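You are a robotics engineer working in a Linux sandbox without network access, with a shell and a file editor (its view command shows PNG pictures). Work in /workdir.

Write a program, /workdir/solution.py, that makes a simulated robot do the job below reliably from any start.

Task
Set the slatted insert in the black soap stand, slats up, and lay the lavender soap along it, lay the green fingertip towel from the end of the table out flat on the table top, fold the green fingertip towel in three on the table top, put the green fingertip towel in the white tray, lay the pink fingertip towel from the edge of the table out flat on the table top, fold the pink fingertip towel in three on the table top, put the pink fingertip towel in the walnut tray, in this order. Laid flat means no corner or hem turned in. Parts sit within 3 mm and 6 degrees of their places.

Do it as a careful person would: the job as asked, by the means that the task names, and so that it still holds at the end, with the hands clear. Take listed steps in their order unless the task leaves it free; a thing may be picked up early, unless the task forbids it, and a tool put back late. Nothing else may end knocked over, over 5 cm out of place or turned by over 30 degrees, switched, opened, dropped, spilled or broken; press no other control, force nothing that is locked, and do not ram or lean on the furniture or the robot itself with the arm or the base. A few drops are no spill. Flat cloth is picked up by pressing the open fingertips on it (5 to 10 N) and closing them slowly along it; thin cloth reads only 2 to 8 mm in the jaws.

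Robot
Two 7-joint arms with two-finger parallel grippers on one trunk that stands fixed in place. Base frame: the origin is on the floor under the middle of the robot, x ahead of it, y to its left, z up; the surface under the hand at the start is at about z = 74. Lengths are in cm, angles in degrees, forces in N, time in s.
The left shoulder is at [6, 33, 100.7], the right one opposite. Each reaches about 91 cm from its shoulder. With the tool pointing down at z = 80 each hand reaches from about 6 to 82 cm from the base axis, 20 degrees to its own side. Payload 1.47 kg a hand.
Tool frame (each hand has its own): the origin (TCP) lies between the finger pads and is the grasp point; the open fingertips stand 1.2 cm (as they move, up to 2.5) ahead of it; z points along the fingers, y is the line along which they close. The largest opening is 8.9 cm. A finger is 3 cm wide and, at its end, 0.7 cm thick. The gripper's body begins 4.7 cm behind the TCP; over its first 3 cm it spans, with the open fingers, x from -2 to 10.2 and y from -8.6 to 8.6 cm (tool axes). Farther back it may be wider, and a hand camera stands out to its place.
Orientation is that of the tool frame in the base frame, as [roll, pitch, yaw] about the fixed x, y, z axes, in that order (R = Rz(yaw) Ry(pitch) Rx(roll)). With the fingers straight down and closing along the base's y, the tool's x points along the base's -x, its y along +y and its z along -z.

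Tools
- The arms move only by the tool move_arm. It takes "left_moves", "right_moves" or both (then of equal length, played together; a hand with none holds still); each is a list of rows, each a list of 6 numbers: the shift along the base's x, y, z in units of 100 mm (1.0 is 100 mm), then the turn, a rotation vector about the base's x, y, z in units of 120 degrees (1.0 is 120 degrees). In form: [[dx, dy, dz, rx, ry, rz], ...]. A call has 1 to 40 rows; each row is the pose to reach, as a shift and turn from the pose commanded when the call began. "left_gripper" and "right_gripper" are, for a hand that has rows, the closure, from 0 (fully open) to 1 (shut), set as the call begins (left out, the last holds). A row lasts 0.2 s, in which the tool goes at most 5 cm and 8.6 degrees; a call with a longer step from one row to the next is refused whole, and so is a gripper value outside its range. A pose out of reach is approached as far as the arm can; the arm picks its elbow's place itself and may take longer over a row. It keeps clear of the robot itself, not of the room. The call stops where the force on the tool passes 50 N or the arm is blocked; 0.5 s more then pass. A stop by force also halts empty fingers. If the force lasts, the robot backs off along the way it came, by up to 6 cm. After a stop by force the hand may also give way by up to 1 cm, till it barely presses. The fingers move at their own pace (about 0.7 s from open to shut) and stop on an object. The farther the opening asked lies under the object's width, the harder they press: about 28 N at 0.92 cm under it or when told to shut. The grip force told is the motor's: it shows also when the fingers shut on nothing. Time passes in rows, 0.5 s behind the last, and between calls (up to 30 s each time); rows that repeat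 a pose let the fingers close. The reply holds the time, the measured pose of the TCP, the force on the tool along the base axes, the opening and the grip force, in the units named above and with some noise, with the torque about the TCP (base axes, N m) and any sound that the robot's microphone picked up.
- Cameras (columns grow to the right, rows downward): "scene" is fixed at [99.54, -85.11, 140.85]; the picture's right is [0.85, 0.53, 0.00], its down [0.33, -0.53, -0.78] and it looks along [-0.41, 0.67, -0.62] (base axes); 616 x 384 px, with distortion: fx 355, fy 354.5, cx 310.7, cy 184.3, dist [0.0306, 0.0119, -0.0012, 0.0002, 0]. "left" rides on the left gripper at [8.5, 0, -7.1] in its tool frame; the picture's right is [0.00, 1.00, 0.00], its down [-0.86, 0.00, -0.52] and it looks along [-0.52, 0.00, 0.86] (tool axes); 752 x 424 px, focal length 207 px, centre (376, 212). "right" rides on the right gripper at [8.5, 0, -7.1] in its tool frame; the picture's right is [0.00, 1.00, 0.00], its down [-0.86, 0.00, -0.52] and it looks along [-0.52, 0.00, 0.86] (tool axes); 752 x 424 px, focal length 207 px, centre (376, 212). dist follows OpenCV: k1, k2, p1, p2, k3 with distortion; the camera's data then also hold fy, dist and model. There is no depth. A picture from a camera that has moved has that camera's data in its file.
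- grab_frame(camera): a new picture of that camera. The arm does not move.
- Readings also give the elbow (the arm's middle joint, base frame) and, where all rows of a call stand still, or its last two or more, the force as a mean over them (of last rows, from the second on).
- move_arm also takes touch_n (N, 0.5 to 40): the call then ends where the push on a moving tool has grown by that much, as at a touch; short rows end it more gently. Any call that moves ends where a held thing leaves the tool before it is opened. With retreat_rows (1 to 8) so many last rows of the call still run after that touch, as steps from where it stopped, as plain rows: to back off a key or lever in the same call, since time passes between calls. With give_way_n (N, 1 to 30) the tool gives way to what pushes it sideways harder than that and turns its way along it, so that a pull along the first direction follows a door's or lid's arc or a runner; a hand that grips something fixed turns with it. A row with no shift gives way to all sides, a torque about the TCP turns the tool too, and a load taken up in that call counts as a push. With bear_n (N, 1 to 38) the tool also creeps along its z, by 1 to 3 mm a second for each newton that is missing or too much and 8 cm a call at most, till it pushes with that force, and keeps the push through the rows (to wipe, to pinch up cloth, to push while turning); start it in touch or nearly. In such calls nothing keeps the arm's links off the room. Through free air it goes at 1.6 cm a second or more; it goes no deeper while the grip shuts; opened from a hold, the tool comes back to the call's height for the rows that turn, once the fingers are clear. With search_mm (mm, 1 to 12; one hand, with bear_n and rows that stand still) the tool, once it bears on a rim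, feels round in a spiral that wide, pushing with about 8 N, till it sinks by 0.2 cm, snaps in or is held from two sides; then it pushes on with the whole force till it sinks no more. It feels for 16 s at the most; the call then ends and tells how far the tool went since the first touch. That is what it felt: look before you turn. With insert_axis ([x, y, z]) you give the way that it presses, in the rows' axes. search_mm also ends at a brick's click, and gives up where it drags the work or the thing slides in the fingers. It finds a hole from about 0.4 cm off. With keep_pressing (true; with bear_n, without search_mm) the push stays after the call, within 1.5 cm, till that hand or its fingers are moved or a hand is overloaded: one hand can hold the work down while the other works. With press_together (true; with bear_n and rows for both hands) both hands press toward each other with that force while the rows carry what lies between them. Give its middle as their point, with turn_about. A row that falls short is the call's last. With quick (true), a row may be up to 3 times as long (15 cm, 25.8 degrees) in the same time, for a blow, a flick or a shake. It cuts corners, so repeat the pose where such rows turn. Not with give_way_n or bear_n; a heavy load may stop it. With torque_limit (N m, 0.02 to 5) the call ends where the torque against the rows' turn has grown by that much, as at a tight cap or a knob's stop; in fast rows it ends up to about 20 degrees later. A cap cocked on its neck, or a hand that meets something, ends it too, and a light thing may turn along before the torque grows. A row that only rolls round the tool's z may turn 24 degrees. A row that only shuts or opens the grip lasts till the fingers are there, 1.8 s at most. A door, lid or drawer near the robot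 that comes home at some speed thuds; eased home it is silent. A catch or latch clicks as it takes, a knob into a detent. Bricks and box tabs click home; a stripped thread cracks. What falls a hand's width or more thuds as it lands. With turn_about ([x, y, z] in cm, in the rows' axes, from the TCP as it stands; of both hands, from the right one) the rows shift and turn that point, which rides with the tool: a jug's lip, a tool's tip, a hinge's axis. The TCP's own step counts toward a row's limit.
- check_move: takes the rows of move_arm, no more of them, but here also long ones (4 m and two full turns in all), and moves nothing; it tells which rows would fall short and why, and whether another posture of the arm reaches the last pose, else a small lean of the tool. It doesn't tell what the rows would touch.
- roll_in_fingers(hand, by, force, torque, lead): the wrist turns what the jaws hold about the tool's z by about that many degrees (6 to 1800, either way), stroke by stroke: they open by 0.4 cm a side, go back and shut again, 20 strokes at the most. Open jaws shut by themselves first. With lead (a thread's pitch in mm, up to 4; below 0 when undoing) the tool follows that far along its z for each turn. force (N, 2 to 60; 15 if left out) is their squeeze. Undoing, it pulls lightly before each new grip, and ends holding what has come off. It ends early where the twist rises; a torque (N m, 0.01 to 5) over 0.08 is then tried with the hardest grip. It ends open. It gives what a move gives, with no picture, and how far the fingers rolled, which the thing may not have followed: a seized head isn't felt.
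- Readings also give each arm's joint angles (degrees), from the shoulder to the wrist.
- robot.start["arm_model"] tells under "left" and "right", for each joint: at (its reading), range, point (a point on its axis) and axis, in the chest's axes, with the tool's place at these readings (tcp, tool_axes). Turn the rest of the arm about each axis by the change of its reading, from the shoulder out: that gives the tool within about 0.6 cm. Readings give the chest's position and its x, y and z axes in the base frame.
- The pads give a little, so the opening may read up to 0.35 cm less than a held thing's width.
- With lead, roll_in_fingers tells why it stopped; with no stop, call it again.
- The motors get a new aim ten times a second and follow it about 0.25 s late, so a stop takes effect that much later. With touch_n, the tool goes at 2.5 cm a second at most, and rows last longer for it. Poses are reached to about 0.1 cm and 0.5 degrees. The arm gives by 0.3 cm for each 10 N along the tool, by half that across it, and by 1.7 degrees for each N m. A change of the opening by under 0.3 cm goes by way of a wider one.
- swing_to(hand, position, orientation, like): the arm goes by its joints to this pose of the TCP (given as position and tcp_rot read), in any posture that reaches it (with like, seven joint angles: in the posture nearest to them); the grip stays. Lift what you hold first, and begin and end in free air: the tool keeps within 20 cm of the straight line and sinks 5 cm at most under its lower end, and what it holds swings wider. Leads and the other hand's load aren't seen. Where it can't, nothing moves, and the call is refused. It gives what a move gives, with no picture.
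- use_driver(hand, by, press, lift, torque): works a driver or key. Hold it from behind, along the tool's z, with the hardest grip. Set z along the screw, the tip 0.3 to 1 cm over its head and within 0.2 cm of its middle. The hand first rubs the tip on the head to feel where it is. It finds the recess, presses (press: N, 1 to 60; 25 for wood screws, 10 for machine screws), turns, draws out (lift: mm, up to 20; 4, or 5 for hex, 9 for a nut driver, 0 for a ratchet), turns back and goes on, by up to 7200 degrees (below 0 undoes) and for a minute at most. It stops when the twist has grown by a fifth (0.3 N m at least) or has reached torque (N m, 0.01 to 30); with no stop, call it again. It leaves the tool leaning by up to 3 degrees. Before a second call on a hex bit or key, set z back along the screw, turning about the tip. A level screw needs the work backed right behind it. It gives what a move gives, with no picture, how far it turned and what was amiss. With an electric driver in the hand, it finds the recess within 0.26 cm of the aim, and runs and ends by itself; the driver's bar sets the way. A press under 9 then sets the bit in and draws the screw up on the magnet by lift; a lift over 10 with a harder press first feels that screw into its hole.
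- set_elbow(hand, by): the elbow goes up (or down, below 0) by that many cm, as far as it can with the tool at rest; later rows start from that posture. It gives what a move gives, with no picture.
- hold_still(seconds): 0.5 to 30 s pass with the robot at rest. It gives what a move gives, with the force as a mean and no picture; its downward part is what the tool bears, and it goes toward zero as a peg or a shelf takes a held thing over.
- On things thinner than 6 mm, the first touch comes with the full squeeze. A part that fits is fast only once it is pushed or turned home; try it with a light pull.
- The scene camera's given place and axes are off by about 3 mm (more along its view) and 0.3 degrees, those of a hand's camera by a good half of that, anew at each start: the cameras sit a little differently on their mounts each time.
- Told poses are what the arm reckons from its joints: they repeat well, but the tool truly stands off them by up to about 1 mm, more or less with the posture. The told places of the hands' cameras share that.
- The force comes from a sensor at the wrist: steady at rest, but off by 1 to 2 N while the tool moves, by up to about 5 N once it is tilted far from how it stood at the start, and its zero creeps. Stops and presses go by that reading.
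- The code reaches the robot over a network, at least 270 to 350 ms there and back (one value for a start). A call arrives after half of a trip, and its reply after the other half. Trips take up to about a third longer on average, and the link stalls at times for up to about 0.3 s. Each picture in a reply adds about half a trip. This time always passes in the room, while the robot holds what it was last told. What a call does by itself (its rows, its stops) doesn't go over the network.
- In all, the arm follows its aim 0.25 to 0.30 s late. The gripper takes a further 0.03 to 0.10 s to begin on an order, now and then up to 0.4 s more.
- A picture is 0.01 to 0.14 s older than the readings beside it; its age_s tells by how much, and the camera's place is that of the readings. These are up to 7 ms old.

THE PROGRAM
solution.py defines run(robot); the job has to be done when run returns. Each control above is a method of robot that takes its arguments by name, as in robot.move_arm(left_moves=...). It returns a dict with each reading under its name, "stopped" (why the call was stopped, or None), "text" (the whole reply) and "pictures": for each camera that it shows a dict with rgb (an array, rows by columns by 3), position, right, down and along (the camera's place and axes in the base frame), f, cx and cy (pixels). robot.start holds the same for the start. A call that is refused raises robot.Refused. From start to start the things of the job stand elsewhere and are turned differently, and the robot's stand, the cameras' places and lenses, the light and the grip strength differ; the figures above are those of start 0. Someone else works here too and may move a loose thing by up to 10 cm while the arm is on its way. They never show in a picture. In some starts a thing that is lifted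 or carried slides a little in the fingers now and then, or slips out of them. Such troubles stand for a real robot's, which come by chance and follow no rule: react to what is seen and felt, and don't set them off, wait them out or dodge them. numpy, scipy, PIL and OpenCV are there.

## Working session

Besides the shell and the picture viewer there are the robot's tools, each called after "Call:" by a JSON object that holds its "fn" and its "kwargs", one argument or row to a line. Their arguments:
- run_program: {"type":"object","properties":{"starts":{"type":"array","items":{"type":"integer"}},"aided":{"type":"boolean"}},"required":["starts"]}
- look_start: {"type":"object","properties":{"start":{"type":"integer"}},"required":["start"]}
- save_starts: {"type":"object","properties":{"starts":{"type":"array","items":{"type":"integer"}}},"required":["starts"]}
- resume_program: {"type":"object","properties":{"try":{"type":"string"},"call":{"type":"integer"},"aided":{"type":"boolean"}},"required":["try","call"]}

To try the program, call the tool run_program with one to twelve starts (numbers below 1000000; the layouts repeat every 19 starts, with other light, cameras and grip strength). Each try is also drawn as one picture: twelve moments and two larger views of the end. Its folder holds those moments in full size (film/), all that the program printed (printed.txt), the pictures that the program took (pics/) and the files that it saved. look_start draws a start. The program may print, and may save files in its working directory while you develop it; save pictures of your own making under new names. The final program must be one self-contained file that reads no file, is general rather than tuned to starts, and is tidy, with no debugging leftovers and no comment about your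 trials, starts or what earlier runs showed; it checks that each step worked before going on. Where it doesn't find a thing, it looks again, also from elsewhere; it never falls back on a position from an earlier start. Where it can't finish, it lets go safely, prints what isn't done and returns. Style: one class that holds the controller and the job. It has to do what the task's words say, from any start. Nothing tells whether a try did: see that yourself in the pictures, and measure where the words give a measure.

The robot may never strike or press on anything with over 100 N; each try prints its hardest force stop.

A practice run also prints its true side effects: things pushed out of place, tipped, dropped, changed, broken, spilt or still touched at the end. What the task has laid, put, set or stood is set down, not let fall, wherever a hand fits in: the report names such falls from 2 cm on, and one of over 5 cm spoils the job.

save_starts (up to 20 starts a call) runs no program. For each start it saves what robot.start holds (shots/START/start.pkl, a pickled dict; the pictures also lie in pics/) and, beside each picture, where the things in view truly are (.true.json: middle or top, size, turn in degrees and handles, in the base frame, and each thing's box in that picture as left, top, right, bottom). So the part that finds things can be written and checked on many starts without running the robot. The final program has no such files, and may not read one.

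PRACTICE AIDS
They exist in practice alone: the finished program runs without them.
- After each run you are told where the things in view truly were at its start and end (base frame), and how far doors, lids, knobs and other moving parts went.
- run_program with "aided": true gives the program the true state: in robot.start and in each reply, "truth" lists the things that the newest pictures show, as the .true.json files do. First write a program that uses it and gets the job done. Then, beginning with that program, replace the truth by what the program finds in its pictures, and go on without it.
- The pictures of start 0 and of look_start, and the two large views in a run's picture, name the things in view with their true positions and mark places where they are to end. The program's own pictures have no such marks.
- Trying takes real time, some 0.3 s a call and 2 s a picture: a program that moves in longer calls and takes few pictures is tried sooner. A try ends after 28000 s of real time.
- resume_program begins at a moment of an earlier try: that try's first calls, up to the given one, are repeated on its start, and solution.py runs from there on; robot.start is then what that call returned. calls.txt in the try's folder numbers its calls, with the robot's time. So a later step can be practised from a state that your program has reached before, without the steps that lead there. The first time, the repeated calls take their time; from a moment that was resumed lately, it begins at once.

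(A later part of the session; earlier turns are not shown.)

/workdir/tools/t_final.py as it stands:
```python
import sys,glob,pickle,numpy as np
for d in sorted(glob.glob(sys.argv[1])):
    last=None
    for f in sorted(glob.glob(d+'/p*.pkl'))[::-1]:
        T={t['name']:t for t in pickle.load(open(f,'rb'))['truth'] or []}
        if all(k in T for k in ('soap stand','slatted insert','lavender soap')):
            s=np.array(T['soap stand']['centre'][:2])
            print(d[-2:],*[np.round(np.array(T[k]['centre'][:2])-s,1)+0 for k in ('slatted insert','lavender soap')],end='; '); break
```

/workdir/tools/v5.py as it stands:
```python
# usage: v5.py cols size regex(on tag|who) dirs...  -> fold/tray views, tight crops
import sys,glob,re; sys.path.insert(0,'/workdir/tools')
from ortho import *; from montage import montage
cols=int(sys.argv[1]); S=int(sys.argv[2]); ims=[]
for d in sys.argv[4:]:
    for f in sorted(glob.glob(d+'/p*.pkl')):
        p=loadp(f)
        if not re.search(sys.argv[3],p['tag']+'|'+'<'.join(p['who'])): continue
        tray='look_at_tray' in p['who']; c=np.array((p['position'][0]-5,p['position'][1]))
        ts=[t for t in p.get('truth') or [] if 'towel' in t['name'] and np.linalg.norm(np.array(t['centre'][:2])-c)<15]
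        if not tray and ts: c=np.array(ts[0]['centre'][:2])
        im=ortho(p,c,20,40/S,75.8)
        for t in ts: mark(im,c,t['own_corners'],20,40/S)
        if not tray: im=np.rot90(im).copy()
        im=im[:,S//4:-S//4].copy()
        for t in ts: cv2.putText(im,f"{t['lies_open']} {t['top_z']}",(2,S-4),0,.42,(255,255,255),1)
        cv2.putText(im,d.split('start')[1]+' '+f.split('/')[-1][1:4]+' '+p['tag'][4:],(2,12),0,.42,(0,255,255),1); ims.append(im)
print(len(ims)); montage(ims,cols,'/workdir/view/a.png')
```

```bash
cd /workdir; python3 tools/t_final.py 'runs/027_*'; grep -h "NEAT" runs/027_*/log.txt | cut -c1-160; grep -H "passed\|50 N\|force on the tool" runs/027_*/log.txt | cut -c1-330; grep -c ELBOW runs/027_*/log.txt | tr '\n' ' '
```

```text
88 [ 0.  -0.1] [0.1 0. ]; 89 [0.1 0.2] [0.1 0.1]; 90 [ 0.  -0.2] [0. 0.]; 91 [0.1 0. ] [0.  0.1]; 92 [-0.1  0.2] [0.  0.3]; 93 [0.  0.3] [0. 0.]; 94 [0.  0.2] [0.  0.1]; 95 [0.1 0.3] [0.1 0.4]; 96 [0.  0.3] [-0.1  0.3]; 97 [ 0.1 -0.2] [0.  0.2]; 98 [0.  0.3] [0.1 0.4]; 99 [ 0.1 -0.1] [0.1 0. ]; [ 560 311.6 #127] NEAT green 7.6 30.0 True [[-14.9, 3.9], [13.6, 4.1], [13.5, -4.7], [-15.8, -2.8]] 0.35
[1500 710.1 #270] NEAT pink 8.6 30.0 True [[14.6, 5.0], [-15.0, 3.5], [-13.3, -5.0], [15.5, -3.7]] 0.36
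[ 846 380.6 #145] NEAT green 8.6 27.0 True [[-12.4, 3.2], [-15.0, -2.9], [11.6, -5.4], [12.1, 4.5]] 0.36
[1171 510.4 #193] NEAT pink 7.6 30.0 False [[-14.8, 4.0], [14.6, 5.4], [10.8, -5.9], [-14.0, -3.0]] 0.35
[1653 697.3 #261] NEAT pink 8.6 30.0 True [[14.3, 5.4], [-14.8, 1.8], [-12.9, -2.9], [14.9, -4.4]] 0.35
[ 468 243.7 #94] NEAT green 7.6 30.0 True [[-14.3, 4.2], [13.5, 4.6], [14.3, -4.3], [-15.0, -4.6]] 0.35
[ 986 456.7 #170] NEAT pink 8.6 27.0 True [[-13.3, 4.4], [-11.4, -4.2], [13.4, -4.6], [13.0, 5.0]] 0.35
[ 642 322.9 #131] NEAT green 7.6 27.0 True [[12.0, -4.4], [11.9, 4.8], [-14.1, 5.6], [-13.3, -5.4]] 0.36
[1544 667.9 #261] NEAT pink 8.6 27.0 True [[14.0, -4.2], [12.6, 5.2], [-13.6, 3.2], [-11.6, -4.4]] 0.35
[ 752 354.1 #138] NEAT green 8.6 30.0 True [[-15.8, -3.2], [13.9, -5.7], [15.0, 3.6], [-13.7, 2.3]] 0.37
[1076 483.2 #186] NEAT pink 7.6 30.0 True [[-15.0, 2.8], [14.5, 4.9], [14.9, -3.5], [-14.2, -3.7]] 0.35
[1735 757.6 #291] NEAT green 7.6 30.0 True [[-16.4, 2.3], [13.0, 5.1], [14.0, -3.3], [-15.1, -4.9]] 0.35
[2242 970.2 #368] NEAT pink 8.6 30.0 True [[14.1, 4.8], [-15.1, 3.7], [-13.8, -5.3], [14.7, -3.6]] 0.36
[ 554 306.6 #127] NEAT green 7.6 27.0 True [[-12.5, 3.4], [-13.9, -2.3], [12.1, -4.7], [13.2, 4.7]] 0.37
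[ 890 444.9 #178] NEAT pink 8.6 27.0 True [[12.8, -4.8], [12.7, 4.7], [-13.6, 4.2], [-12.2, -4.1]] 0.35
[ 452 271.0 #112] NEAT green 8.6 30.0 False [[15.2, 3.7], [-13.9, 2.3], [-16.6, 4.2], [10.4, -5.5]] 0.41
[ 850 432.0 #172] NEAT green 7.6 30.0 True [[13.4, 4.3], [-15.0, 1.4], [-15.3, -4.4], [14.2, -4.6]] 0.36
[1796 834.3 #317] NEAT pink 8.6 30.0 True [[14.3, -4.1], [-13.9, -4.5], [-15.1, 3.2], [13.9, 4.6]] 0.34
[ 994 468.5 #185] NEAT green 7.6 27.0 True [[12.4, 4.6], [12.0, -5.3], [-14.5, -4.5], [-13.3, 3.2]] 0.35
[1422 645.7 #252] NEAT pink 8.6 27.0 True [[-13.4, 3.4], [-12.3, -2.8], [11.0, -6.3], [12.9, 5.3]] 0.36
[ 658 300.8 #120] NEAT green 7.6 30.0 True [[13.6, 3.9], [-14.8, 2.2], [-14.7, -4.7], [14.5, -4.4]] 0.37
[1009 448.0 #172] NEAT pink 8.6 27.0 True [[-13.7, 3.8], [-11.7, -4.1], [13.5, -4.4], [12.5, 5.5]] 0.35
[ 898 404.6 #163] NEAT green 7.6 27.0 True [[12.8, -4.6], [13.0, 4.8], [-12.2, 5.6], [-13.8, -4.0]] 0.35
[1354 600.8 #235] NEAT pink 8.6 27.0 True [[-12.8, 3.2], [-11.6, -3.3], [13.9, -5.6], [13.5, 4.6]] 0.37
[ 481 243.3 #108] NEAT green 8.6 30.0 True [[15.4, 4.3], [-13.0, 2.4], [-14.4, -2.2], [14.8, -5.3]] 0.36
[ 964 446.4 #185] NEAT pink 7.6 27.0 True [[-13.6, 3.6], [-12.0, -2.3], [13.0, -4.5], [12.7, 5.1]] 0.36
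runs/027_start88/log.txt:[ 485 286.5 #118] mv pinch<scoop_up 3 R[33.0, -11.1, 0.6] F[0.3, 0.2, 3.4] g2.47 stops so far: 1, the hardest at 50 N | stopped in row 1 (right hand): the force on the tool passed its limit at 50 N (the readings are from after the stop)
runs/027_start88/log.txt:[ 492 288.2 #119] mv carry<scoop_up 4 R[32.9, -5.1, 9.9] F[0.1, -0.9, -0.4] g1.1 stops so far: 1, the hardest at 50 N
runs/027_start88/log.txt:[ 510 293.6 #120] mv carry<lay_in_tray 22 R[18.5, -48.6, 32.0] F[0.3, -0.2, -0.6] g1.03 stops so far: 1, the hardest at 50 N
runs/027_start88/log.txt:[ 540 300.6 #121] mv carry<lay_in_tray 30 R[51.0, -49.0, 2.2] F[1.0, -0.1, 1.1] g1.03 stops so far: 1, the hardest at 50 N
runs/027_start88/log.txt:[ 546 302.6 #122] mv lay_in_tray<put_in_tray 3 R[51.0, -49.0, 2.2] F[0.6, -0.2, 0.2] g4.52 stops so far: 1, the hardest at 50 N
runs/027_start88/log.txt:[ 555 306.2 #124] mv take_posture<travel 5 R[51.0, -49.0, 18.0] F[0.3, 0.1, 0.1] g4.52 stops so far: 1, the hardest at 50 N
runs/027_start88/log.txt:[ 559 311.6 #126] mv travel<look_at_tray 8 L[42.0, 39.1, 25.0] F[-0.2, -0.5, -0.6] g8.89 R[40.1, -49.0, 28.1] F[0.6, -0.2, 0.3] g8.85 stops so far: 1, the hardest at 50 N
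runs/027_start88/log.txt:[ 562 314.7 #128] mv travel<survey 6 L[42.0, 27.8, 28.0] F[-0.1, -0.4, -0.1] g8.89 R[42.1, -34.3, 25.0] F[0.4, -0.4, 0.2] g8.85 stops so far: 1, the hardest at 50 N
runs/027_start88/log.txt:[ 566 319.2 #130] mv travel<pinch 14 L[40.9, 27.9, 5.0] F[0.4, -0.5, -0.1] g4.52 R[41.9, -34.4, 25.0] F[0.4, -0.2, -0.1] g4.52 stops so far: 1, the hardest at 50 N
runs/027_start88/log.txt:[ 572 321.6 #131] mv pinch<pinch_either_way 11 L[41.0, 27.9, 2.6] F[-0.4, -0.3, 3.6] g4.52 stops so far: 1, the hardest at 50 N | stopped in row 7 (left hand): TOUCH
runs/027_start88/log.txt:[ 580 324.4 #132] mv pinch<pinch_either_way 3 L[41.0, 27.9, 2.4] F[0.2, -0.3, 5.0] g0.34 stops so far: 1, the hardest at 50 N
runs/027_start88/log.txt:[ 596 329.9 #133] mv carry<trail 23 L[27.4, -15.3, 37.8] F[0.0, 0.3, -0.6] g0.27 stops so far: 1, the hardest at 50 N
runs/027_start88/log.txt:[ 607 334.1 #134] mv carry<trail 16 L[53.5, 21.7, 8.0] F[0.2, -0.2, -0.1] g0.27 stops so far: 1, the hardest at 50 N
runs/027_start88/log.txt:[ 614 337.0 #135] mv travel<survey 10 R[38.0, 3.7, 28.0] F[0.7, -0.2, 0.7] g8.85 stops so far: 1, the hardest at 50 N
runs/027_start88/log.txt:[ 621 339.3 #137] mv let_go<lay_flat 3 L[53.5, 21.7, 3.5] F[-0.2, -0.6, 0.1] g0.27 stops so far: 1, the hardest at 50 N
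runs/027_start88/log.txt:[ 628 341.8 #138] mv let_go<lay_flat 3 L[53.5, 21.7, 3.5] F[0.0, -0.4, 0.3] g4.98 stops so far: 1, the hardest at 50 N
runs/027_start88/log.txt:[ 633 344.5 #139] mv travel<survey 9 L[42.0, 39.5, 25.0] F[-0.1, -0.4, -0.7] g8.85 R[38.0, 3.6, 28.0] F[0.5, -0.8, 0.3] g8.85 stops so far: 1, the hardest at 50 N
runs/027_start88/log.txt:[ 636 348.5 #141] mv travel<pinch 11 L[41.1, 13.5, 5.0] F[0.0, -0.4, -0.5] g4.52 R[42.0, -34.4, 25.0] F[0.5, -0.3, -0.1] g4.52 stops so far: 1, the hardest at 50 N
runs/027_start88/log.txt:[ 642 351.7 #142] mv pinch<pinch_either_way 11 L[41.2, 13.5, 0.6] F[-0.2, -0.6, 2.6] g4.52 stops so far: 1, the hardest at 50 N | stopped in row 11 (left hand): TOUCH
runs/027_start88/log.txt:[ 652 354.3 #143] mv pinch<pinch_either_way 3 L[41.5, 13.6, 0.7] F[1.2, 1.1, 5.8] g0.72 stops so far: 1, the hardest at 50 N
runs/027_start88/log.txt:[ 669 359.1 #144] mv carry<trail 15 L[27.3, -15.4, 37.7] F[-0.4, -0.2, -0.6] g0.65 stops so far: 1, the hardest at 50 N
runs/027_start88/log.txt:[ 685 364.1 #145] mv carry<trail 16 L[53.5, 21.5, 8.0] F[-0.2, -0.3, -0.5] g0.65 stops so far: 1, the hardest at 50 N
runs/027_start88/log.txt:[ 695 367.9 #146] mv travel<survey 10 R[38.0, 3.6, 28.0] F[0.6, -0.3, 0.6] g8.85 stops so far: 1, the hardest at 50 N
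runs/027_start88/log.txt:[ 702 370.2 #148] mv let_go<lay_flat 3 L[53.5, 21.5, 3.5] F[0.2, -0.4, 0.1] g0.65 stops so far: 1, the hardest at 50 N
runs/027_start88/log.txt:[ 706 372.1 #149] mv let_go<lay_flat 3 L[53.5, 21.6, 3.5] F[-0.1, -0.3, -0.2] g5.02 stops so far: 1, the hardest at 50 N
runs/027_start88/log.txt:[ 709 374.9 #150] mv travel<survey 9 L[42.0, 39.5, 25.0] F[0.2, -0.4, -0.6] g8.89 R[38.0, 3.6, 28.0] F[0.7, -0.6, 0.5] g8.85 stops so far: 1, the hardest at 50 N
runs/027_start88/log.txt:[ 713 379.7 #152] mv travel<pinch 11 L[38.5, 19.0, 5.0] F[0.7, -0.2, -0.3] g4.56 R[42.0, -34.2, 25.0] F[0.3, -0.3, 0.2] g4.48 stops so far: 1, the hardest at 50 N
runs/027_start88/log.txt:[ 718 382.9 #153] mv pinch<pinch_either_way 11 L[38.5, 19.0, 0.3] F[-0.3, 0.1, 2.2] g4.56 stops so far: 1, the hardest at 50 N | stopped in row 11 (left hand): TOUCH
runs/027_start88/log.txt:[ 727 386.1 #154] mv pinch<pinch_either_way 3 L[38.7, 18.9, 0.4] F[0.8, -0.9, 5.8] g0.42 stops so far: 1, the hardest at 50 N
runs/027_start88/log.txt:[ 746 391.9 #155] mv carry<trail 20 L[27.4, -15.2, 37.8] F[0.5, 0.0, -0.7] g0.3 stops so far: 1, the hardest at 50 N
runs/027_start88/log.txt:[ 757 396.0 #156] mv carry<trail 16 L[53.6, 21.6, 8.1] F[-0.3, -0.3, 0.2] g0.3 stops so far: 1, the hardest at 50 N
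runs/027_start88/log.txt:[ 766 399.1 #157] mv travel<survey 10 R[37.9, 3.7, 28.0] F[0.8, -0.5, 0.3] g8.89 stops so far: 1, the hardest at 50 N
runs/027_start88/log.txt:[ 776 402.4 #159] mv travel<pinch 8 R[38.2, -1.9, 2.0] F[0.3, -0.1, -0.1] g4.52 stops so far: 1, the hardest at 50 N
runs/027_start88/log.txt:[ 782 404.5 #160] mv pinch<pinch_either_way 5 R[38.3, -1.8, 0.5] F[0.5, -0.8, 2.3] g4.52 stops so far: 1, the hardest at 50 N | stopped in row 5 (right hand): TOUCH
runs/027_start88/log.txt:[ 791 407.4 #161] mv pinch<pinch_either_way 3 R[38.4, -1.6, 0.4] F[0.7, -0.8, 7.6] g0.34 stops so far: 1, the hardest at 50 N
runs/027_start88/log.txt:[ 803 410.8 #162] mv carry<draw_taut 12 L[28.5, 20.2, 27.0] F[0.0, -0.6, -0.3] g0.3 R[28.3, -7.1, 26.7] F[0.4, 0.0, -0.2] g0.3 stops so far: 1, the hardest at 50 N
runs/027_start88/log.txt:[ 808 412.9 #163] mv draw_taut<lay_doubled 11 L[28.5, 22.2, 27.0] F[0.2, -2.1, -0.6] g0.3 R[28.4, -8.9, 26.8] F[0.5, 1.4, -0.2] g0.3 stops so far: 1, the hardest at 50 N | stopped in row 6 (right hand): TOUCH
runs/027_start88/log.txt:[ 818 416.0 #164] mv carry<lay_doubled 11 L[51.0, 22.0, 2.5] F[0.3, -1.7, 0.1] g0.3 R[51.0, -8.8, 2.4] F[0.4, 1.2, 0.1] g0.3 stops so far: 1, the hardest at 50 N
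runs/027_start88/log.txt:[ 821 417.4 #165] mv let_go<lay_flat 2 L[51.0, 22.1, 2.5] F[0.0, -1.7, -0.3] g0.3 R[51.0, -8.8, 2.4] F[0.4, 0.9, -0.1] g0.3 stops so far: 1, the hardest at 50 N
runs/027_start88/log.txt:[ 824 419.3 #166] mv let_go<lay_flat 3 L[51.0, 22.1, 2.5] F[0.1, -0.7, 0.0] g5.05 R[51.0, -8.9, 2.4] F[0.6, -0.2, 0.0] g5.02 stops so far: 1, the hardest at 50 N
runs/027_start88/log.txt:[ 826 422.3 #167] mv travel<survey 9 L[42.0, 39.5, 25.1] F[0.2, -0.5, -0.1] g8.85 R[38.0, 3.7, 28.1] F[0.6, -0.3, 0.4] g8.89 stops so far: 1, the hardest at 50 N
runs/027_start88/log.txt:[ 831 426.9 #169] mv travel<pinch 15 L[46.2, -11.1, 4.9] F[-0.1, -1.2, -0.5] g4.52 R[42.0, -34.4, 24.9] F[0.2, -0.2, -0.5] g4.52 stops so far: 1, the hardest at 50 N
runs/027_start88/log.txt:[ 835 430.3 #170] mv pinch<pinch_either_way 11 L[46.3, -11.2, 0.3] F[0.2, 0.0, 2.4] g4.52 stops so far: 1, the hardest at 50 N | stopped in row 11 (left hand): TOUCH
runs/027_start88/log.txt:[ 844 433.3 #171] mv pinch<pinch_either_way 3 L[46.3, -11.2, 0.4] F[0.3, 1.5, 7.2] g0.42 stops so far: 1, the hardest at 50 N
runs/027_start88/log.txt:[ 854 437.0 #172] mv carry<trail 13 L[27.3, -15.3, 37.6] F[0.2, -0.4, -0.8] g0.34 stops so far: 1, the hardest at 50 N
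runs/027_start88/log.txt:[ 866 441.2 #173] mv carry<trail 16 L[53.5, 21.6, 8.0] F[-0.2, -0.2, -0.1] g0.42 stops so far: 1, the hardest at 50 N
runs/027_start88/log.txt:[ 872 444.3 #174] mv travel<survey 11 R[38.0, 3.7, 28.0] F[0.7, -0.8, 0.3] g8.85 stops so far: 1, the hardest at 50 N
runs/027_start88/log.txt:[ 880 447.6 #176] mv travel<pinch 8 R[43.9, -3.4, 2.0] F[0.4, -0.1, 0.1] g4.52 stops so far: 1, the hardest at 50 N
runs/027_start88/log.txt:[ 885 449.6 #177] mv pinch<pinch_either_way 5 R[43.8, -3.3, 0.6] F[0.5, -1.1, 2.1] g4.52 stops so far: 1, the hardest at 50 N | stopped in row 5 (right hand): TOUCH
runs/027_start88/log.txt:[ 897 452.4 #178] mv pinch<pinch_either_way 3 R[43.8, -3.1, 0.7] F[0.9, 1.3, 5.4] g0.3 stops so far: 1, the hardest at 50 N
runs/027_start88/log.txt:[ 909 455.7 #179] mv carry<draw_taut 12 L[28.5, 19.6, 27.0] F[0.0, -0.6, -0.7] g0.34 R[28.5, -6.7, 26.7] F[0.6, -0.5, -0.2] g0.27 stops so far: 1, the hardest at 50 N
runs/027_start88/log.txt:[ 916 457.7 #180] mv draw_taut<lay_doubled 13 L[28.5, 21.0, 27.0] F[0.3, -2.7, -0.5] g0.34 R[28.5, -8.0, 26.7] F[0.8, 1.9, -0.3] g0.27 stops so far: 1, the hardest at 50 N | stopped in row 5 (right hand): TOUCH
runs/027_start88/log.txt:[ 926 461.0 #181] mv carry<lay_doubled 11 L[51.1, 21.0, 2.5] F[-0.3, -1.7, 0.0] g0.34 R[51.0, -7.7, 2.5] F[0.5, 1.1, 0.0] g0.27 stops so far: 1, the hardest at 50 N
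runs/027_start88/log.txt:[ 931 462.4 #182] mv let_go<lay_flat 2 L[51.0, 21.0, 2.5] F[0.2, -1.9, -0.1] g0.34 R[51.0, -7.7, 2.5] F[0.6, 1.2, 0.1] g0.27 stops so far: 1, the hardest at 50 N
runs/027_start88/log.txt:[ 938 464.8 #183] mv let_go<lay_flat 3 L[51.0, 21.1, 2.5] F[0.3, -0.2, -0.2] g5.05 R[51.0, -7.7, 2.5] F[0.8, -0.3, 0.2] g4.98 stops so far: 1, the hardest at 50 N
runs/027_start88/log.txt:[ 943 467.5 #184] mv travel<survey 9 L[41.9, 39.4, 25.0] F[0.4, -0.1, -0.4] g8.89 R[38.0, 3.7, 28.0] F[0.7, -0.2, 0.2] g8.89 stops so far: 1, the hardest at 50 N
runs/027_start88/log.txt:[ 947 471.7 #186] mv travel<pinch 12 L[51.5, 20.3, 4.9] F[0.2, -0.5, -0.4] g4.52 R[42.0, -34.5, 25.0] F[0.8, -0.3, 0.1] g4.45 stops so far: 1, the hardest at 50 N
runs/027_start88/log.txt:[ 952 474.9 #187] mv pinch<pinch_either_way 11 L[51.6, 20.3, 0.6] F[-0.3, 0.2, 2.4] g4.52 stops so far: 1, the hardest at 50 N | stopped in row 11 (left hand): TOUCH
runs/027_start88/log.txt:[ 962 477.4 #188] mv pinch<pinch_either_way 3 L[51.6, 20.3, 0.7] F[0.8, 0.0, 6.0] g0.57 stops so far: 1, the hardest at 50 N
runs/027_start88/log.txt:[ 976 481.8 #189] mv carry<trail 17 L[27.5, -15.3, 37.7] F[0.9, 0.4, -0.5] g0.49 stops so far: 1, the hardest at 50 N
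runs/027_start88/log.txt:[ 989 485.9 #190] mv carry<trail 16 L[53.4, 21.6, 8.0] F[0.3, -0.4, -0.4] g0.49 stops so far: 1, the hardest at 50 N
runs/027_start88/log.txt:[ 998 489.2 #191] mv travel<survey 11 R[38.0, 3.7, 28.0] F[0.7, -0.6, 0.4] g8.89 stops so far: 1, the hardest at 50 N
runs/027_start88/log.txt:[1007 492.7 #193] mv travel<pinch 9 R[33.8, 1.1, 2.0] F[0.7, 0.0, 0.2] g4.52 stops so far: 1, the hardest at 50 N
runs/027_start88/log.txt:[1012 494.7 #194] mv pinch<pinch_either_way 5 R[33.8, 1.2, 0.7] F[0.3, -0.6, 2.2] g4.48 stops so far: 1, the hardest at 50 N | stopped in row 5 (right hand): TOUCH
runs/027_start88/log.txt:[1023 497.8 #195] mv pinch<pinch_either_way 3 R[33.8, 1.2, 0.5] F[-0.6, -0.1, 6.1] g0.49 stops so far: 1, the hardest at 50 N
runs/027_start88/log.txt:[1040 501.1 #196] mv carry<draw_taut 12 L[28.4, 20.5, 27.0] F[-0.2, -0.6, 0.0] g0.49 R[28.5, -7.3, 26.7] F[0.7, 0.2, -0.1] g0.34 stops so far: 1, the hardest at 50 N
runs/027_start88/log.txt:[1047 503.2 #197] mv draw_taut<lay_doubled 11 L[28.5, 22.0, 27.0] F[0.2, -1.9, -0.5] g0.49 R[28.5, -8.8, 26.8] F[0.7, 1.4, -0.1] g0.34 stops so far: 1, the hardest at 50 N | stopped in row 5 (left hand): TOUCH
runs/027_start88/log.txt:[1058 506.4 #198] mv carry<lay_doubled 11 L[51.0, 21.8, 2.5] F[0.5, -1.4, -0.2] g0.49 R[51.0, -8.6, 2.5] F[0.7, 0.6, 0.2] g0.34 stops so far: 1, the hardest at 50 N
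runs/027_start88/log.txt:[1062 507.8 #199] mv let_go<lay_flat 2 L[51.0, 21.9, 2.5] F[0.0, -1.1, -0.3] g0.49 R[51.0, -8.6, 2.5] F[0.7, 1.1, 0.2] g0.34 stops so far: 1, the hardest at 50 N
runs/027_start88/log.txt:[1067 509.7 #200] mv let_go<lay_flat 3 L[51.0, 21.9, 2.5] F[0.3, -0.1, 0.1] g5.02 R[51.0, -8.7, 2.5] F[0.6, 0.1, 0.0] g4.98 stops so far: 1, the hardest at 50 N
runs/027_start88/log.txt:[1069 512.7 #201] mv travel<survey 9 L[42.0, 39.5, 25.0] F[0.0, 0.1, -0.7] g8.89 R[38.0, 3.6, 28.0] F[0.9, -0.3, 0.7] g8.85 stops so far: 1, the hardest at 50 N
< truncated lines 99-309 >
... trunk or arm so far: 58 N | stops so far: 3, the hardest at 50 N ELBOW 13.1 [-17.5, -8.2]
runs/027_start94/log.txt:[ 879 439.2 #175] mv carry<lay_in_tray 28 R[51.0, -49.4, 2.4] F[-0.3, -0.2, 2.0] g1.0 hardest press of base, trunk or arm so far: 58 N | stops so far: 3, the hardest at 50 N ELBOW 13.1 [-17.4, -8.2]
runs/027_start94/log.txt:[ 883 441.0 #176] mv lay_in_tray<put_in_tray 3 R[50.9, -49.5, 2.3] F[-0.5, -0.6, 0.3] g4.52 hardest press of base, trunk or arm so far: 58 N | stops so far: 3, the hardest at 50 N ELBOW 13.1 [-17.4, -8.2]
runs/027_start94/log.txt:[ 889 444.9 #177] mv travel<look_at_tray 15 L[42.0, 18.4, 24.9] F[0.0, -0.2, -0.1] g8.88 R[41.5, -48.8, 28.0] F[-0.2, -0.5, 0.1] g8.84 hardest press of base, trunk or arm so far: 58 N | stops so far: 3, the hardest at 50 N ELBOW 13.1 [-17.4, -8.2]
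runs/027_start94/log.txt:[ 893 449.3 #179] mv travel<look_closely 13 L[42.0, 18.6, 25.1] F[-0.4, 0.3, 0.2] g8.88 R[61.9, -27.6, 9.1] F[-0.5, -0.5, 0.1] g8.84 hardest press of base, trunk or arm so far: 58 N | stops so far: 3, the hardest at 50 N ELBOW 13.2 [-17.7, -8.2]
runs/027_start94/log.txt:[ 897 453.2 #182] mv take_posture<do_job 5 R[61.9, -27.7, 17.9] F[-0.6, -0.6, -0.2] g8.84 hardest press of base, trunk or arm so far: 58 N | stops so far: 3, the hardest at 50 N
runs/027_start99/log.txt:[ 410 216.9 #99] mv pinch<scoop_up 3 R[34.1, -11.7, 0.5] F[-0.2, -1.3, 4.5] g2.74 stops so far: 1, the hardest at 50 N | stopped in row 1 (right hand): the force on the tool passed its limit at 50 N (the readings are from after the stop)
runs/027_start99/log.txt:[ 417 219.3 #100] mv carry<scoop_up 4 R[34.0, -5.7, 9.9] F[0.2, -0.5, -0.9] g1.1 stops so far: 1, the hardest at 50 N
runs/027_start99/log.txt:[ 436 224.7 #101] mv carry<lay_in_tray 22 R[18.7, -49.4, 31.9] F[-0.2, -0.2, -0.8] g1.03 stops so far: 1, the hardest at 50 N
runs/027_start99/log.txt:[ 460 231.5 #102] mv carry<lay_in_tray 30 R[53.6, -46.6, 2.4] F[0.6, -0.2, 1.7] g1.03 stops so far: 1, the hardest at 50 N
runs/027_start99/log.txt:[ 466 233.4 #103] mv lay_in_tray<put_in_tray 3 R[53.6, -46.6, 2.3] F[0.2, -0.6, -0.6] g4.56 stops so far: 1, the hardest at 50 N
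runs/027_start99/log.txt:[ 475 237.3 #105] mv take_posture<travel 5 R[53.6, -46.6, 18.0] F[0.1, -0.6, -0.6] g4.56 stops so far: 1, the hardest at 50 N
runs/027_start99/log.txt:[ 480 243.3 #107] mv travel<look_at_tray 8 L[42.0, 38.2, 24.9] F[0.0, 0.3, 0.0] g8.89 R[42.7, -47.3, 28.0] F[0.3, -0.8, -0.1] g8.85 stops so far: 1, the hardest at 50 N
runs/027_start99/log.txt:[ 483 245.9 #109] mv travel<survey 5 L[41.9, 27.5, 28.0] F[-0.4, 0.4, -0.4] g8.89 R[42.0, -36.2, 25.1] F[-0.1, -0.5, -0.3] g8.85 stops so far: 1, the hardest at 50 N
runs/027_start99/log.txt:[ 487 250.1 #111] mv travel<pinch 14 L[41.0, 28.2, 5.0] F[0.2, -0.2, 0.1] g4.48 R[42.0, -36.3, 25.0] F[-0.2, -0.5, -0.5] g4.48 stops so far: 1, the hardest at 50 N
runs/027_start99/log.txt:[ 493 252.3 #112] mv pinch<pinch_either_way 11 L[41.0, 28.1, 2.8] F[0.4, 0.1, 3.3] g4.48 stops so far: 1, the hardest at 50 N | stopped in row 7 (left hand): TOUCH
runs/027_start99/log.txt:[ 501 255.7 #113] mv pinch<pinch_either_way 3 L[40.9, 28.1, 2.2] F[-1.3, -0.4, 5.3] g0.0 stops so far: 1, the hardest at 50 N
runs/027_start99/log.txt:[ 508 258.4 #114] mv pinch<pinch_either_way 3 L[41.0, 28.1, 2.4] F[-0.2, 0.1, 2.1] g4.52 stops so far: 1, the hardest at 50 N
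runs/027_start99/log.txt:[ 515 261.9 #115] mv travel<pinch 13 L[40.8, 28.2, 4.6] F[-0.7, 0.4, 0.1] g4.52 R[42.0, -36.3, 25.0] F[0.2, -0.6, -0.4] g4.48 stops so far: 1, the hardest at 50 N
runs/027_start99/log.txt:[ 520 264.4 #116] mv pinch<pinch_either_way 10 L[41.0, 28.1, 1.5] F[0.2, 0.3, 2.8] g4.52 stops so far: 1, the hardest at 50 N | stopped in row 9 (left hand): TOUCH
runs/027_start99/log.txt:[ 530 267.4 #117] mv pinch<pinch_either_way 3 L[40.9, 28.2, 0.9] F[-1.8, 0.8, 5.7] g0.27 stops so far: 1, the hardest at 50 N
runs/027_start99/log.txt:[ 545 272.6 #118] mv carry<trail 18 L[27.8, -17.2, 37.8] F[0.1, -0.1, -0.3] g0.27 stops so far: 1, the hardest at 50 N
runs/027_start99/log.txt:[ 557 276.6 #119] mv carry<trail 16 L[53.7, 19.7, 8.1] F[-0.6, 0.2, 0.6] g0.27 stops so far: 1, the hardest at 50 N
runs/027_start99/log.txt:[ 564 279.5 #120] mv travel<survey 10 R[38.2, 1.8, 28.0] F[0.1, -0.7, -0.5] g8.89 stops so far: 1, the hardest at 50 N
runs/027_start99/log.txt:[ 572 282.2 #122] mv let_go<lay_flat 3 L[53.7, 19.7, 3.4] F[-0.1, 0.3, 0.9] g0.27 stops so far: 1, the hardest at 50 N
runs/027_start99/log.txt:[ 577 284.1 #123] mv let_go<lay_flat 3 L[53.7, 19.7, 3.4] F[-0.4, 0.3, 0.0] g5.02 stops so far: 1, the hardest at 50 N
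runs/027_start99/log.txt:[ 582 286.8 #124] mv travel<survey 9 L[42.0, 39.7, 25.0] F[0.8, -0.5, 0.1] g8.89 R[38.2, 1.7, 28.0] F[0.3, -0.5, -0.1] g8.89 stops so far: 1, the hardest at 50 N
runs/027_start99/log.txt:[ 586 290.5 #126] mv travel<pinch 11 L[43.5, 6.4, 5.0] F[-0.1, -0.2, 0.3] g4.45 R[42.0, -36.3, 25.0] F[-0.2, -0.5, -0.6] g4.48 stops so far: 1, the hardest at 50 N
runs/027_start99/log.txt:[ 589 293.7 #127] mv pinch<pinch_either_way 11 L[43.7, 6.5, 0.3] F[-0.3, 0.2, 2.3] g4.48 stops so far: 1, the hardest at 50 N | stopped in row 11 (left hand): TOUCH
runs/027_start99/log.txt:[ 598 296.5 #128] mv pinch<pinch_either_way 3 L[43.7, 6.5, 0.4] F[0.1, 0.9, 6.3] g0.42 stops so far: 1, the hardest at 50 N
runs/027_start99/log.txt:[ 608 300.3 #129] mv carry<trail 14 L[27.7, -17.2, 37.7] F[-0.2, 0.3, -0.3] g0.42 stops so far: 1, the hardest at 50 N
runs/027_start99/log.txt:[ 619 304.3 #130] mv carry<trail 16 L[53.7, 19.7, 8.0] F[-0.3, -0.1, -0.3] g0.42 stops so far: 1, the hardest at 50 N
runs/027_start99/log.txt:[ 626 307.2 #131] mv travel<survey 10 R[38.2, 1.7, 28.0] F[0.1, -1.1, -0.4] g8.89 stops so far: 1, the hardest at 50 N
runs/027_start99/log.txt:[ 634 310.3 #133] mv travel<pinch 9 R[37.3, -0.0, 2.0] F[-0.1, -0.1, -0.4] g4.52 stops so far: 1, the hardest at 50 N
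runs/027_start99/log.txt:[ 640 312.2 #134] mv pinch<pinch_either_way 5 R[37.2, 0.2, 0.7] F[-0.1, -0.5, 1.5] g4.52 stops so far: 1, the hardest at 50 N | stopped in row 5 (right hand): TOUCH
runs/027_start99/log.txt:[ 650 314.6 #135] mv pinch<pinch_either_way 3 R[37.2, 0.2, 0.6] F[0.2, -0.3, 5.6] g0.65 stops so far: 1, the hardest at 50 N
runs/027_start99/log.txt:[ 663 318.0 #136] mv carry<draw_taut 12 L[28.8, 17.2, 27.0] F[-0.4, -0.3, 0.0] g0.34 R[28.6, -7.9, 26.7] F[0.0, 0.0, -0.6] g0.53 stops so far: 1, the hardest at 50 N
runs/027_start99/log.txt:[ 669 319.8 #137] mv draw_taut<lay_doubled 14 L[28.8, 18.7, 27.0] F[-0.1, -1.7, 0.2] g0.42 R[28.7, -9.3, 26.7] F[-0.3, 1.3, -0.7] g0.53 stops so far: 1, the hardest at 50 N | stopped in row 5 (left hand): TOUCH
runs/027_start99/log.txt:[ 681 323.0 #138] mv carry<lay_doubled 11 L[51.2, 18.6, 2.5] F[0.0, -0.9, 0.2] g0.42 R[51.2, -9.2, 2.5] F[0.2, 0.8, -0.7] g0.53 stops so far: 1, the hardest at 50 N
runs/027_start99/log.txt:[ 686 324.2 #139] mv let_go<lay_flat 2 L[51.2, 18.6, 2.5] F[-0.4, -1.0, 0.1] g0.42 R[51.2, -9.2, 2.5] F[-0.2, 0.4, -0.6] g0.53 stops so far: 1, the hardest at 50 N
runs/027_start99/log.txt:[ 691 326.0 #140] mv let_go<lay_flat 3 L[51.2, 18.6, 2.5] F[-0.2, 0.1, 0.1] g5.05 R[51.2, -9.2, 2.5] F[-0.1, -0.7, -0.7] g5.05 stops so far: 1, the hardest at 50 N
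runs/027_start99/log.txt:[ 695 328.8 #141] mv travel<survey 9 L[42.0, 39.7, 25.0] F[0.0, 0.1, 0.1] g8.89 R[38.2, 1.8, 28.0] F[0.0, -0.7, -0.7] g8.85 stops so far: 1, the hardest at 50 N
runs/027_start99/log.txt:[ 701 334.3 #143] mv travel<pinch 20 L[40.6, -1.2, 2.0] F[-0.1, -0.5, 0.2] g3.5 R[55.1, -13.9, 2.0] F[-0.1, -0.6, -0.9] g3.57 stops so far: 1, the hardest at 50 N
runs/027_start99/log.txt:[ 706 336.2 #144] mv pinch<lay_by_hem 5 L[40.6, -1.3, 0.4] F[-0.5, -0.4, 2.0] g3.5 R[55.2, -13.7, 0.5] F[-0.3, -0.6, 1.6] g3.57 stops so far: 1, the hardest at 50 N | stopped in row 5 (left hand): TOUCH
runs/027_start99/log.txt:[ 710 337.8 #145] mv pinch<lay_by_hem 4 L[40.6, -1.2, 0.3] F[-0.9, 0.4, 5.6] g3.53 R[55.2, -13.6, 0.4] F[-0.5, 0.5, 5.2] g3.61 stops so far: 1, the hardest at 50 N
runs/027_start99/log.txt:[ 732 344.1 #146] mv pinch<lay_by_hem 3 L[40.7, -1.1, 0.4] F[0.6, 1.4, 6.2] g0.68 R[55.3, -13.6, 0.5] F[0.3, 0.0, 6.6] g0.76 stops so far: 1, the hardest at 50 N
runs/027_start99/log.txt:[ 744 347.4 #147] mv carry<draw_taut 12 L[56.2, 11.0, 31.0] F[0.0, -0.2, 0.9] g0.46 R[56.2, -7.7, 30.8] F[-0.6, -0.5, -0.3] g0.65 stops so far: 1, the hardest at 50 N
runs/027_start99/log.txt:[ 749 349.0 #148] mv draw_taut<lay_by_hem 9 L[56.2, 11.6, 31.1] F[0.1, -2.0, 0.4] g0.46 R[56.1, -8.4, 31.0] F[-0.1, 1.3, -0.8] g0.65 stops so far: 1, the hardest at 50 N | stopped in row 4 (left hand): TOUCH
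runs/027_start99/log.txt:[ 765 354.0 #149] mv carry<lay_by_hem 17 L[28.2, 11.6, 1.2] F[0.0, -0.7, 0.3] g0.46 R[28.3, -8.2, 1.3] F[-0.5, 0.4, 0.6] g0.65 stops so far: 1, the hardest at 50 N
runs/027_start99/log.txt:[ 771 356.6 #150] mv lay_by_hem<lay_flat 3 L[28.2, 11.7, 1.2] F[0.1, -0.2, 0.1] g4.45 R[28.3, -8.3, 1.2] F[-0.4, -0.8, -0.5] g4.52 stops so far: 1, the hardest at 50 N
runs/027_start99/log.txt:[ 775 358.4 #151] mv take_posture<travel 5 R[28.2, -8.2, 18.0] F[-0.6, -0.4, -0.6] g4.52 stops so far: 1, the hardest at 50 N
runs/027_start99/log.txt:[ 783 363.5 #153] mv take_posture<travel 5 L[28.3, 11.7, 18.0] F[0.5, -0.5, 0.1] g4.45 stops so far: 1, the hardest at 50 N
runs/027_start99/log.txt:[ 788 368.8 #155] mv travel<survey 8 L[41.9, 39.8, 25.0] F[-0.1, 0.0, 0.1] g8.89 R[38.2, 1.8, 28.0] F[0.0, -0.6, -0.6] g8.89 stops so far: 1, the hardest at 50 N
runs/027_start99/log.txt:[ 792 373.3 #157] mv travel<pinch 15 L[52.2, 12.2, 1.9] F[-0.4, -0.1, 0.0] g3.5 R[48.8, -10.3, 2.0] F[-0.2, -0.7, -0.5] g3.5 stops so far: 1, the hardest at 50 N
runs/027_start99/log.txt:[ 796 375.3 #158] mv pinch<lay_by_hem 5 L[52.3, 12.2, 0.4] F[-0.6, 0.2, 2.1] g3.5 R[48.9, -10.2, 0.3] F[0.4, 0.0, 0.9] g3.5 stops so far: 1, the hardest at 50 N | stopped in row 5 (left hand): TOUCH
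runs/027_start99/log.txt:[ 800 376.9 #159] mv pinch<lay_by_hem 4 L[52.3, 12.2, 0.3] F[-1.2, 0.7, 5.8] g3.53 R[49.0, -10.2, 0.2] F[-1.5, -1.1, 5.9] g3.53 stops so far: 1, the hardest at 50 N
runs/027_start99/log.txt:[ 808 379.9 #160] mv pinch<lay_by_hem 3 L[52.2, 12.2, 0.3] F[-1.2, -0.4, 5.9] g0.46 R[48.9, -10.2, 0.2] F[-0.6, -0.4, 5.1] g0.46 stops so far: 1, the hardest at 50 N
runs/027_start99/log.txt:[ 820 383.7 #161] mv carry<draw_taut 14 L[23.1, 12.8, 30.9] F[0.1, 0.0, 0.1] g0.46 R[23.1, -9.3, 30.8] F[0.2, -0.4, -0.8] g0.46 stops so far: 1, the hardest at 50 N
runs/027_start99/log.txt:[ 823 385.2 #162] mv draw_taut<lay_by_hem 5 L[23.2, 13.3, 31.0] F[-0.1, -1.8, 0.0] g0.46 R[23.2, -9.9, 31.0] F[0.0, 1.2, -0.6] g0.46 stops so far: 1, the hardest at 50 N | stopped in row 3 (right hand): TOUCH
runs/027_start99/log.txt:[ 836 389.4 #163] mv carry<lay_by_hem 17 L[51.4, 13.2, 1.3] F[-2.2, 0.0, 7.7] g0.46 R[51.4, -9.8, 1.3] F[-0.3, -0.2, 2.6] g0.46 stops so far: 1, the hardest at 50 N
runs/027_start99/log.txt:[ 842 392.1 #164] mv lay_by_hem<lay_flat 3 L[51.5, 13.2, 1.5] F[0.0, 0.5, -0.4] g4.45 R[51.2, -9.8, 1.2] F[0.9, -0.4, -0.9] g4.52 stops so far: 1, the hardest at 50 N
runs/027_start99/log.txt:[ 846 395.7 #165] mv travel<survey 14 L[41.8, 39.7, 24.7] F[-0.1, 0.0, 0.5] g8.89 R[38.3, 1.8, 28.1] F[0.0, -0.3, -0.2] g8.89 stops so far: 1, the hardest at 50 N
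runs/027_start99/log.txt:[ 850 400.0 #167] mv travel<pinch 14 L[46.8, 13.2, 2.0] F[-0.5, -0.2, 0.1] g3.53 R[46.7, -10.1, 2.0] F[-0.2, -0.3, -0.5] g3.46 stops so far: 1, the hardest at 50 N
runs/027_start99/log.txt:[ 853 401.9 #168] mv pinch<fold_in_three 5 L[46.9, 13.3, 0.4] F[0.0, -0.1, 2.0] g3.53 R[46.9, -10.1, 0.4] F[-0.1, 0.0, 1.4] g3.46 stops so far: 1, the hardest at 50 N | stopped in row 5 (left hand): TOUCH
runs/027_start99/log.txt:[ 856 403.5 #169] mv pinch<fold_in_three 4 L[46.9, 13.2, 0.4] F[-0.3, 0.1, 5.7] g3.53 R[46.9, -10.1, 0.2] F[-2.0, -1.5, 6.0] g3.5 stops so far: 1, the hardest at 50 N
runs/027_start99/log.txt:[ 863 406.1 #170] mv pinch<fold_in_three 3 L[46.9, 13.2, 0.4] F[-1.0, -0.6, 6.0] g0.46 R[47.0, -10.1, 0.3] F[0.5, 0.3, 5.2] g0.46 stops so far: 1, the hardest at 50 N
runs/027_start99/log.txt:[ 876 410.4 #171] mv carry<fold_in_three 17 L[29.3, 13.2, 1.5] F[0.1, 0.6, 2.4] g0.46 R[29.3, -10.0, 1.4] F[1.0, -0.5, 2.2] g0.46 stops so far: 1, the hardest at 50 N
runs/027_start99/log.txt:[ 882 412.2 #172] mv fold_in_three<put_away 3 L[29.3, 13.3, 1.4] F[0.0, -0.5, 0.8] g4.52 R[29.2, -10.1, 1.3] F[-0.1, -0.1, -0.2] g4.52 stops so far: 1, the hardest at 50 N
runs/027_start99/log.txt:[ 886 415.8 #173] mv travel<look_at_tray 14 L[42.0, 39.7, 24.9] F[-0.4, 0.2, -0.2] g8.89 R[41.8, -28.0, 28.0] F[0.2, -0.4, -0.6] g8.89 stops so far: 1, the hardest at 50 N
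runs/027_start99/log.txt:[ 889 419.3 #175] mv travel<survey 9 L[42.0, 39.7, 25.0] F[-0.1, 0.1, 0.4] g8.89 R[38.2, 1.8, 27.9] F[0.0, -0.7, -0.3] g8.89 stops so far: 1, the hardest at 50 N
runs/027_start99/log.txt:[ 892 422.3 #177] mv travel<pinch 8 L[42.0, 39.7, 25.1] F[-0.3, -0.2, 0.1] g7.56 R[34.5, 12.4, 3.3] F[-0.1, -0.1, -0.2] g7.6 stops so far: 1, the hardest at 50 N
runs/027_start99/log.txt:[ 894 425.0 #178] mv pinch<scoop_up 8 R[34.4, 12.4, 0.1] F[0.0, -0.7, 1.0] g7.56 stops so far: 1, the hardest at 50 N | stopped in row 8 (right hand): TOUCH
runs/027_start99/log.txt:[ 902 427.6 #179] mv pinch<scoop_up 3 R[34.7, 12.4, 0.6] F[0.0, -3.1, 10.6] g1.25 stops so far: 1, the hardest at 50 N
runs/027_start99/log.txt:[ 909 429.4 #180] mv carry<scoop_up 4 R[34.2, 6.3, 9.3] F[-0.2, -0.4, -0.9] g1.03 stops so far: 1, the hardest at 50 N
runs/027_start99/log.txt:[ 926 434.5 #181] mv carry<lay_in_tray 20 R[18.7, -29.4, 29.0] F[-0.1, -0.2, -1.5] g0.99 stops so far: 1, the hardest at 50 N
runs/027_start99/log.txt:[ 952 440.9 #182] mv carry<lay_in_tray 28 R[50.6, -27.6, 2.3] F[0.3, -0.4, 0.4] g0.99 stops so far: 1, the hardest at 50 N
runs/027_start99/log.txt:[ 958 442.8 #183] mv lay_in_tray<put_in_tray 3 R[50.6, -27.6, 2.2] F[0.3, -0.5, -1.0] g4.48 stops so far: 1, the hardest at 50 N
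runs/027_start99/log.txt:[ 963 446.4 #184] mv travel<look_at_tray 14 L[42.0, 39.7, 25.0] F[-0.3, -0.2, 0.0] g8.89 R[41.1, -28.1, 28.1] F[-0.3, -0.4, -0.9] g8.89 stops so far: 1, the hardest at 50 N
runs/027_start99/log.txt:[ 968 450.5 #186] mv travel<look_closely 13 L[42.0, 39.8, 25.0] F[-0.2, -0.4, 0.0] g8.89 R[61.8, -7.2, 8.9] F[-0.1, -0.3, -0.9] g8.89 stops so far: 1, the hardest at 50 N
runs/027_start99/log.txt:[ 970 452.9 #188] mv take_posture<do_job 5 R[61.8, -7.3, 18.1] F[0.4, -0.5, -0.6] g8.89 stops so far: 1, the hardest at 50 N
runs/027_start88/log.txt:0 runs/027_start89/log.txt:0 runs/027_start90/log.txt:0 runs/027_start91/log.txt:0 runs/027_start92/log.txt:0 runs/027_start93/log.txt:0 runs/027_start94/log.txt:14 runs/027_start95/log.txt:1 runs/027_start96/log.txt:0 runs/027_start97/log.txt:0 runs/027_start98/log.txt:0 runs/027_start99/log.txt:0 
```

```bash
cd /workdir && python3 tools/v5.py 9 210 'lies_in_tray' runs/027_*; cat tools/t_final.py
```

```text
26
import sys,glob,pickle,numpy as np
for d in sorted(glob.glob(sys.argv[1])):
    last=None
    for f in sorted(glob.glob(d+'/p*.pkl'))[::-1]:
        T={t['name']:t for t in pickle.load(open(f,'rb'))['truth'] or []}
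        if all(k in T for k in ('soap stand','slatted insert','lavender soap')):
            s=np.array(T['soap stand']['centre'][:2])
            print(d[-2:],*[np.round(np.array(T[k]['centre'][:2])-s,1)+0 for k in ('slatted insert','lavender soap')],end='; '); break
```

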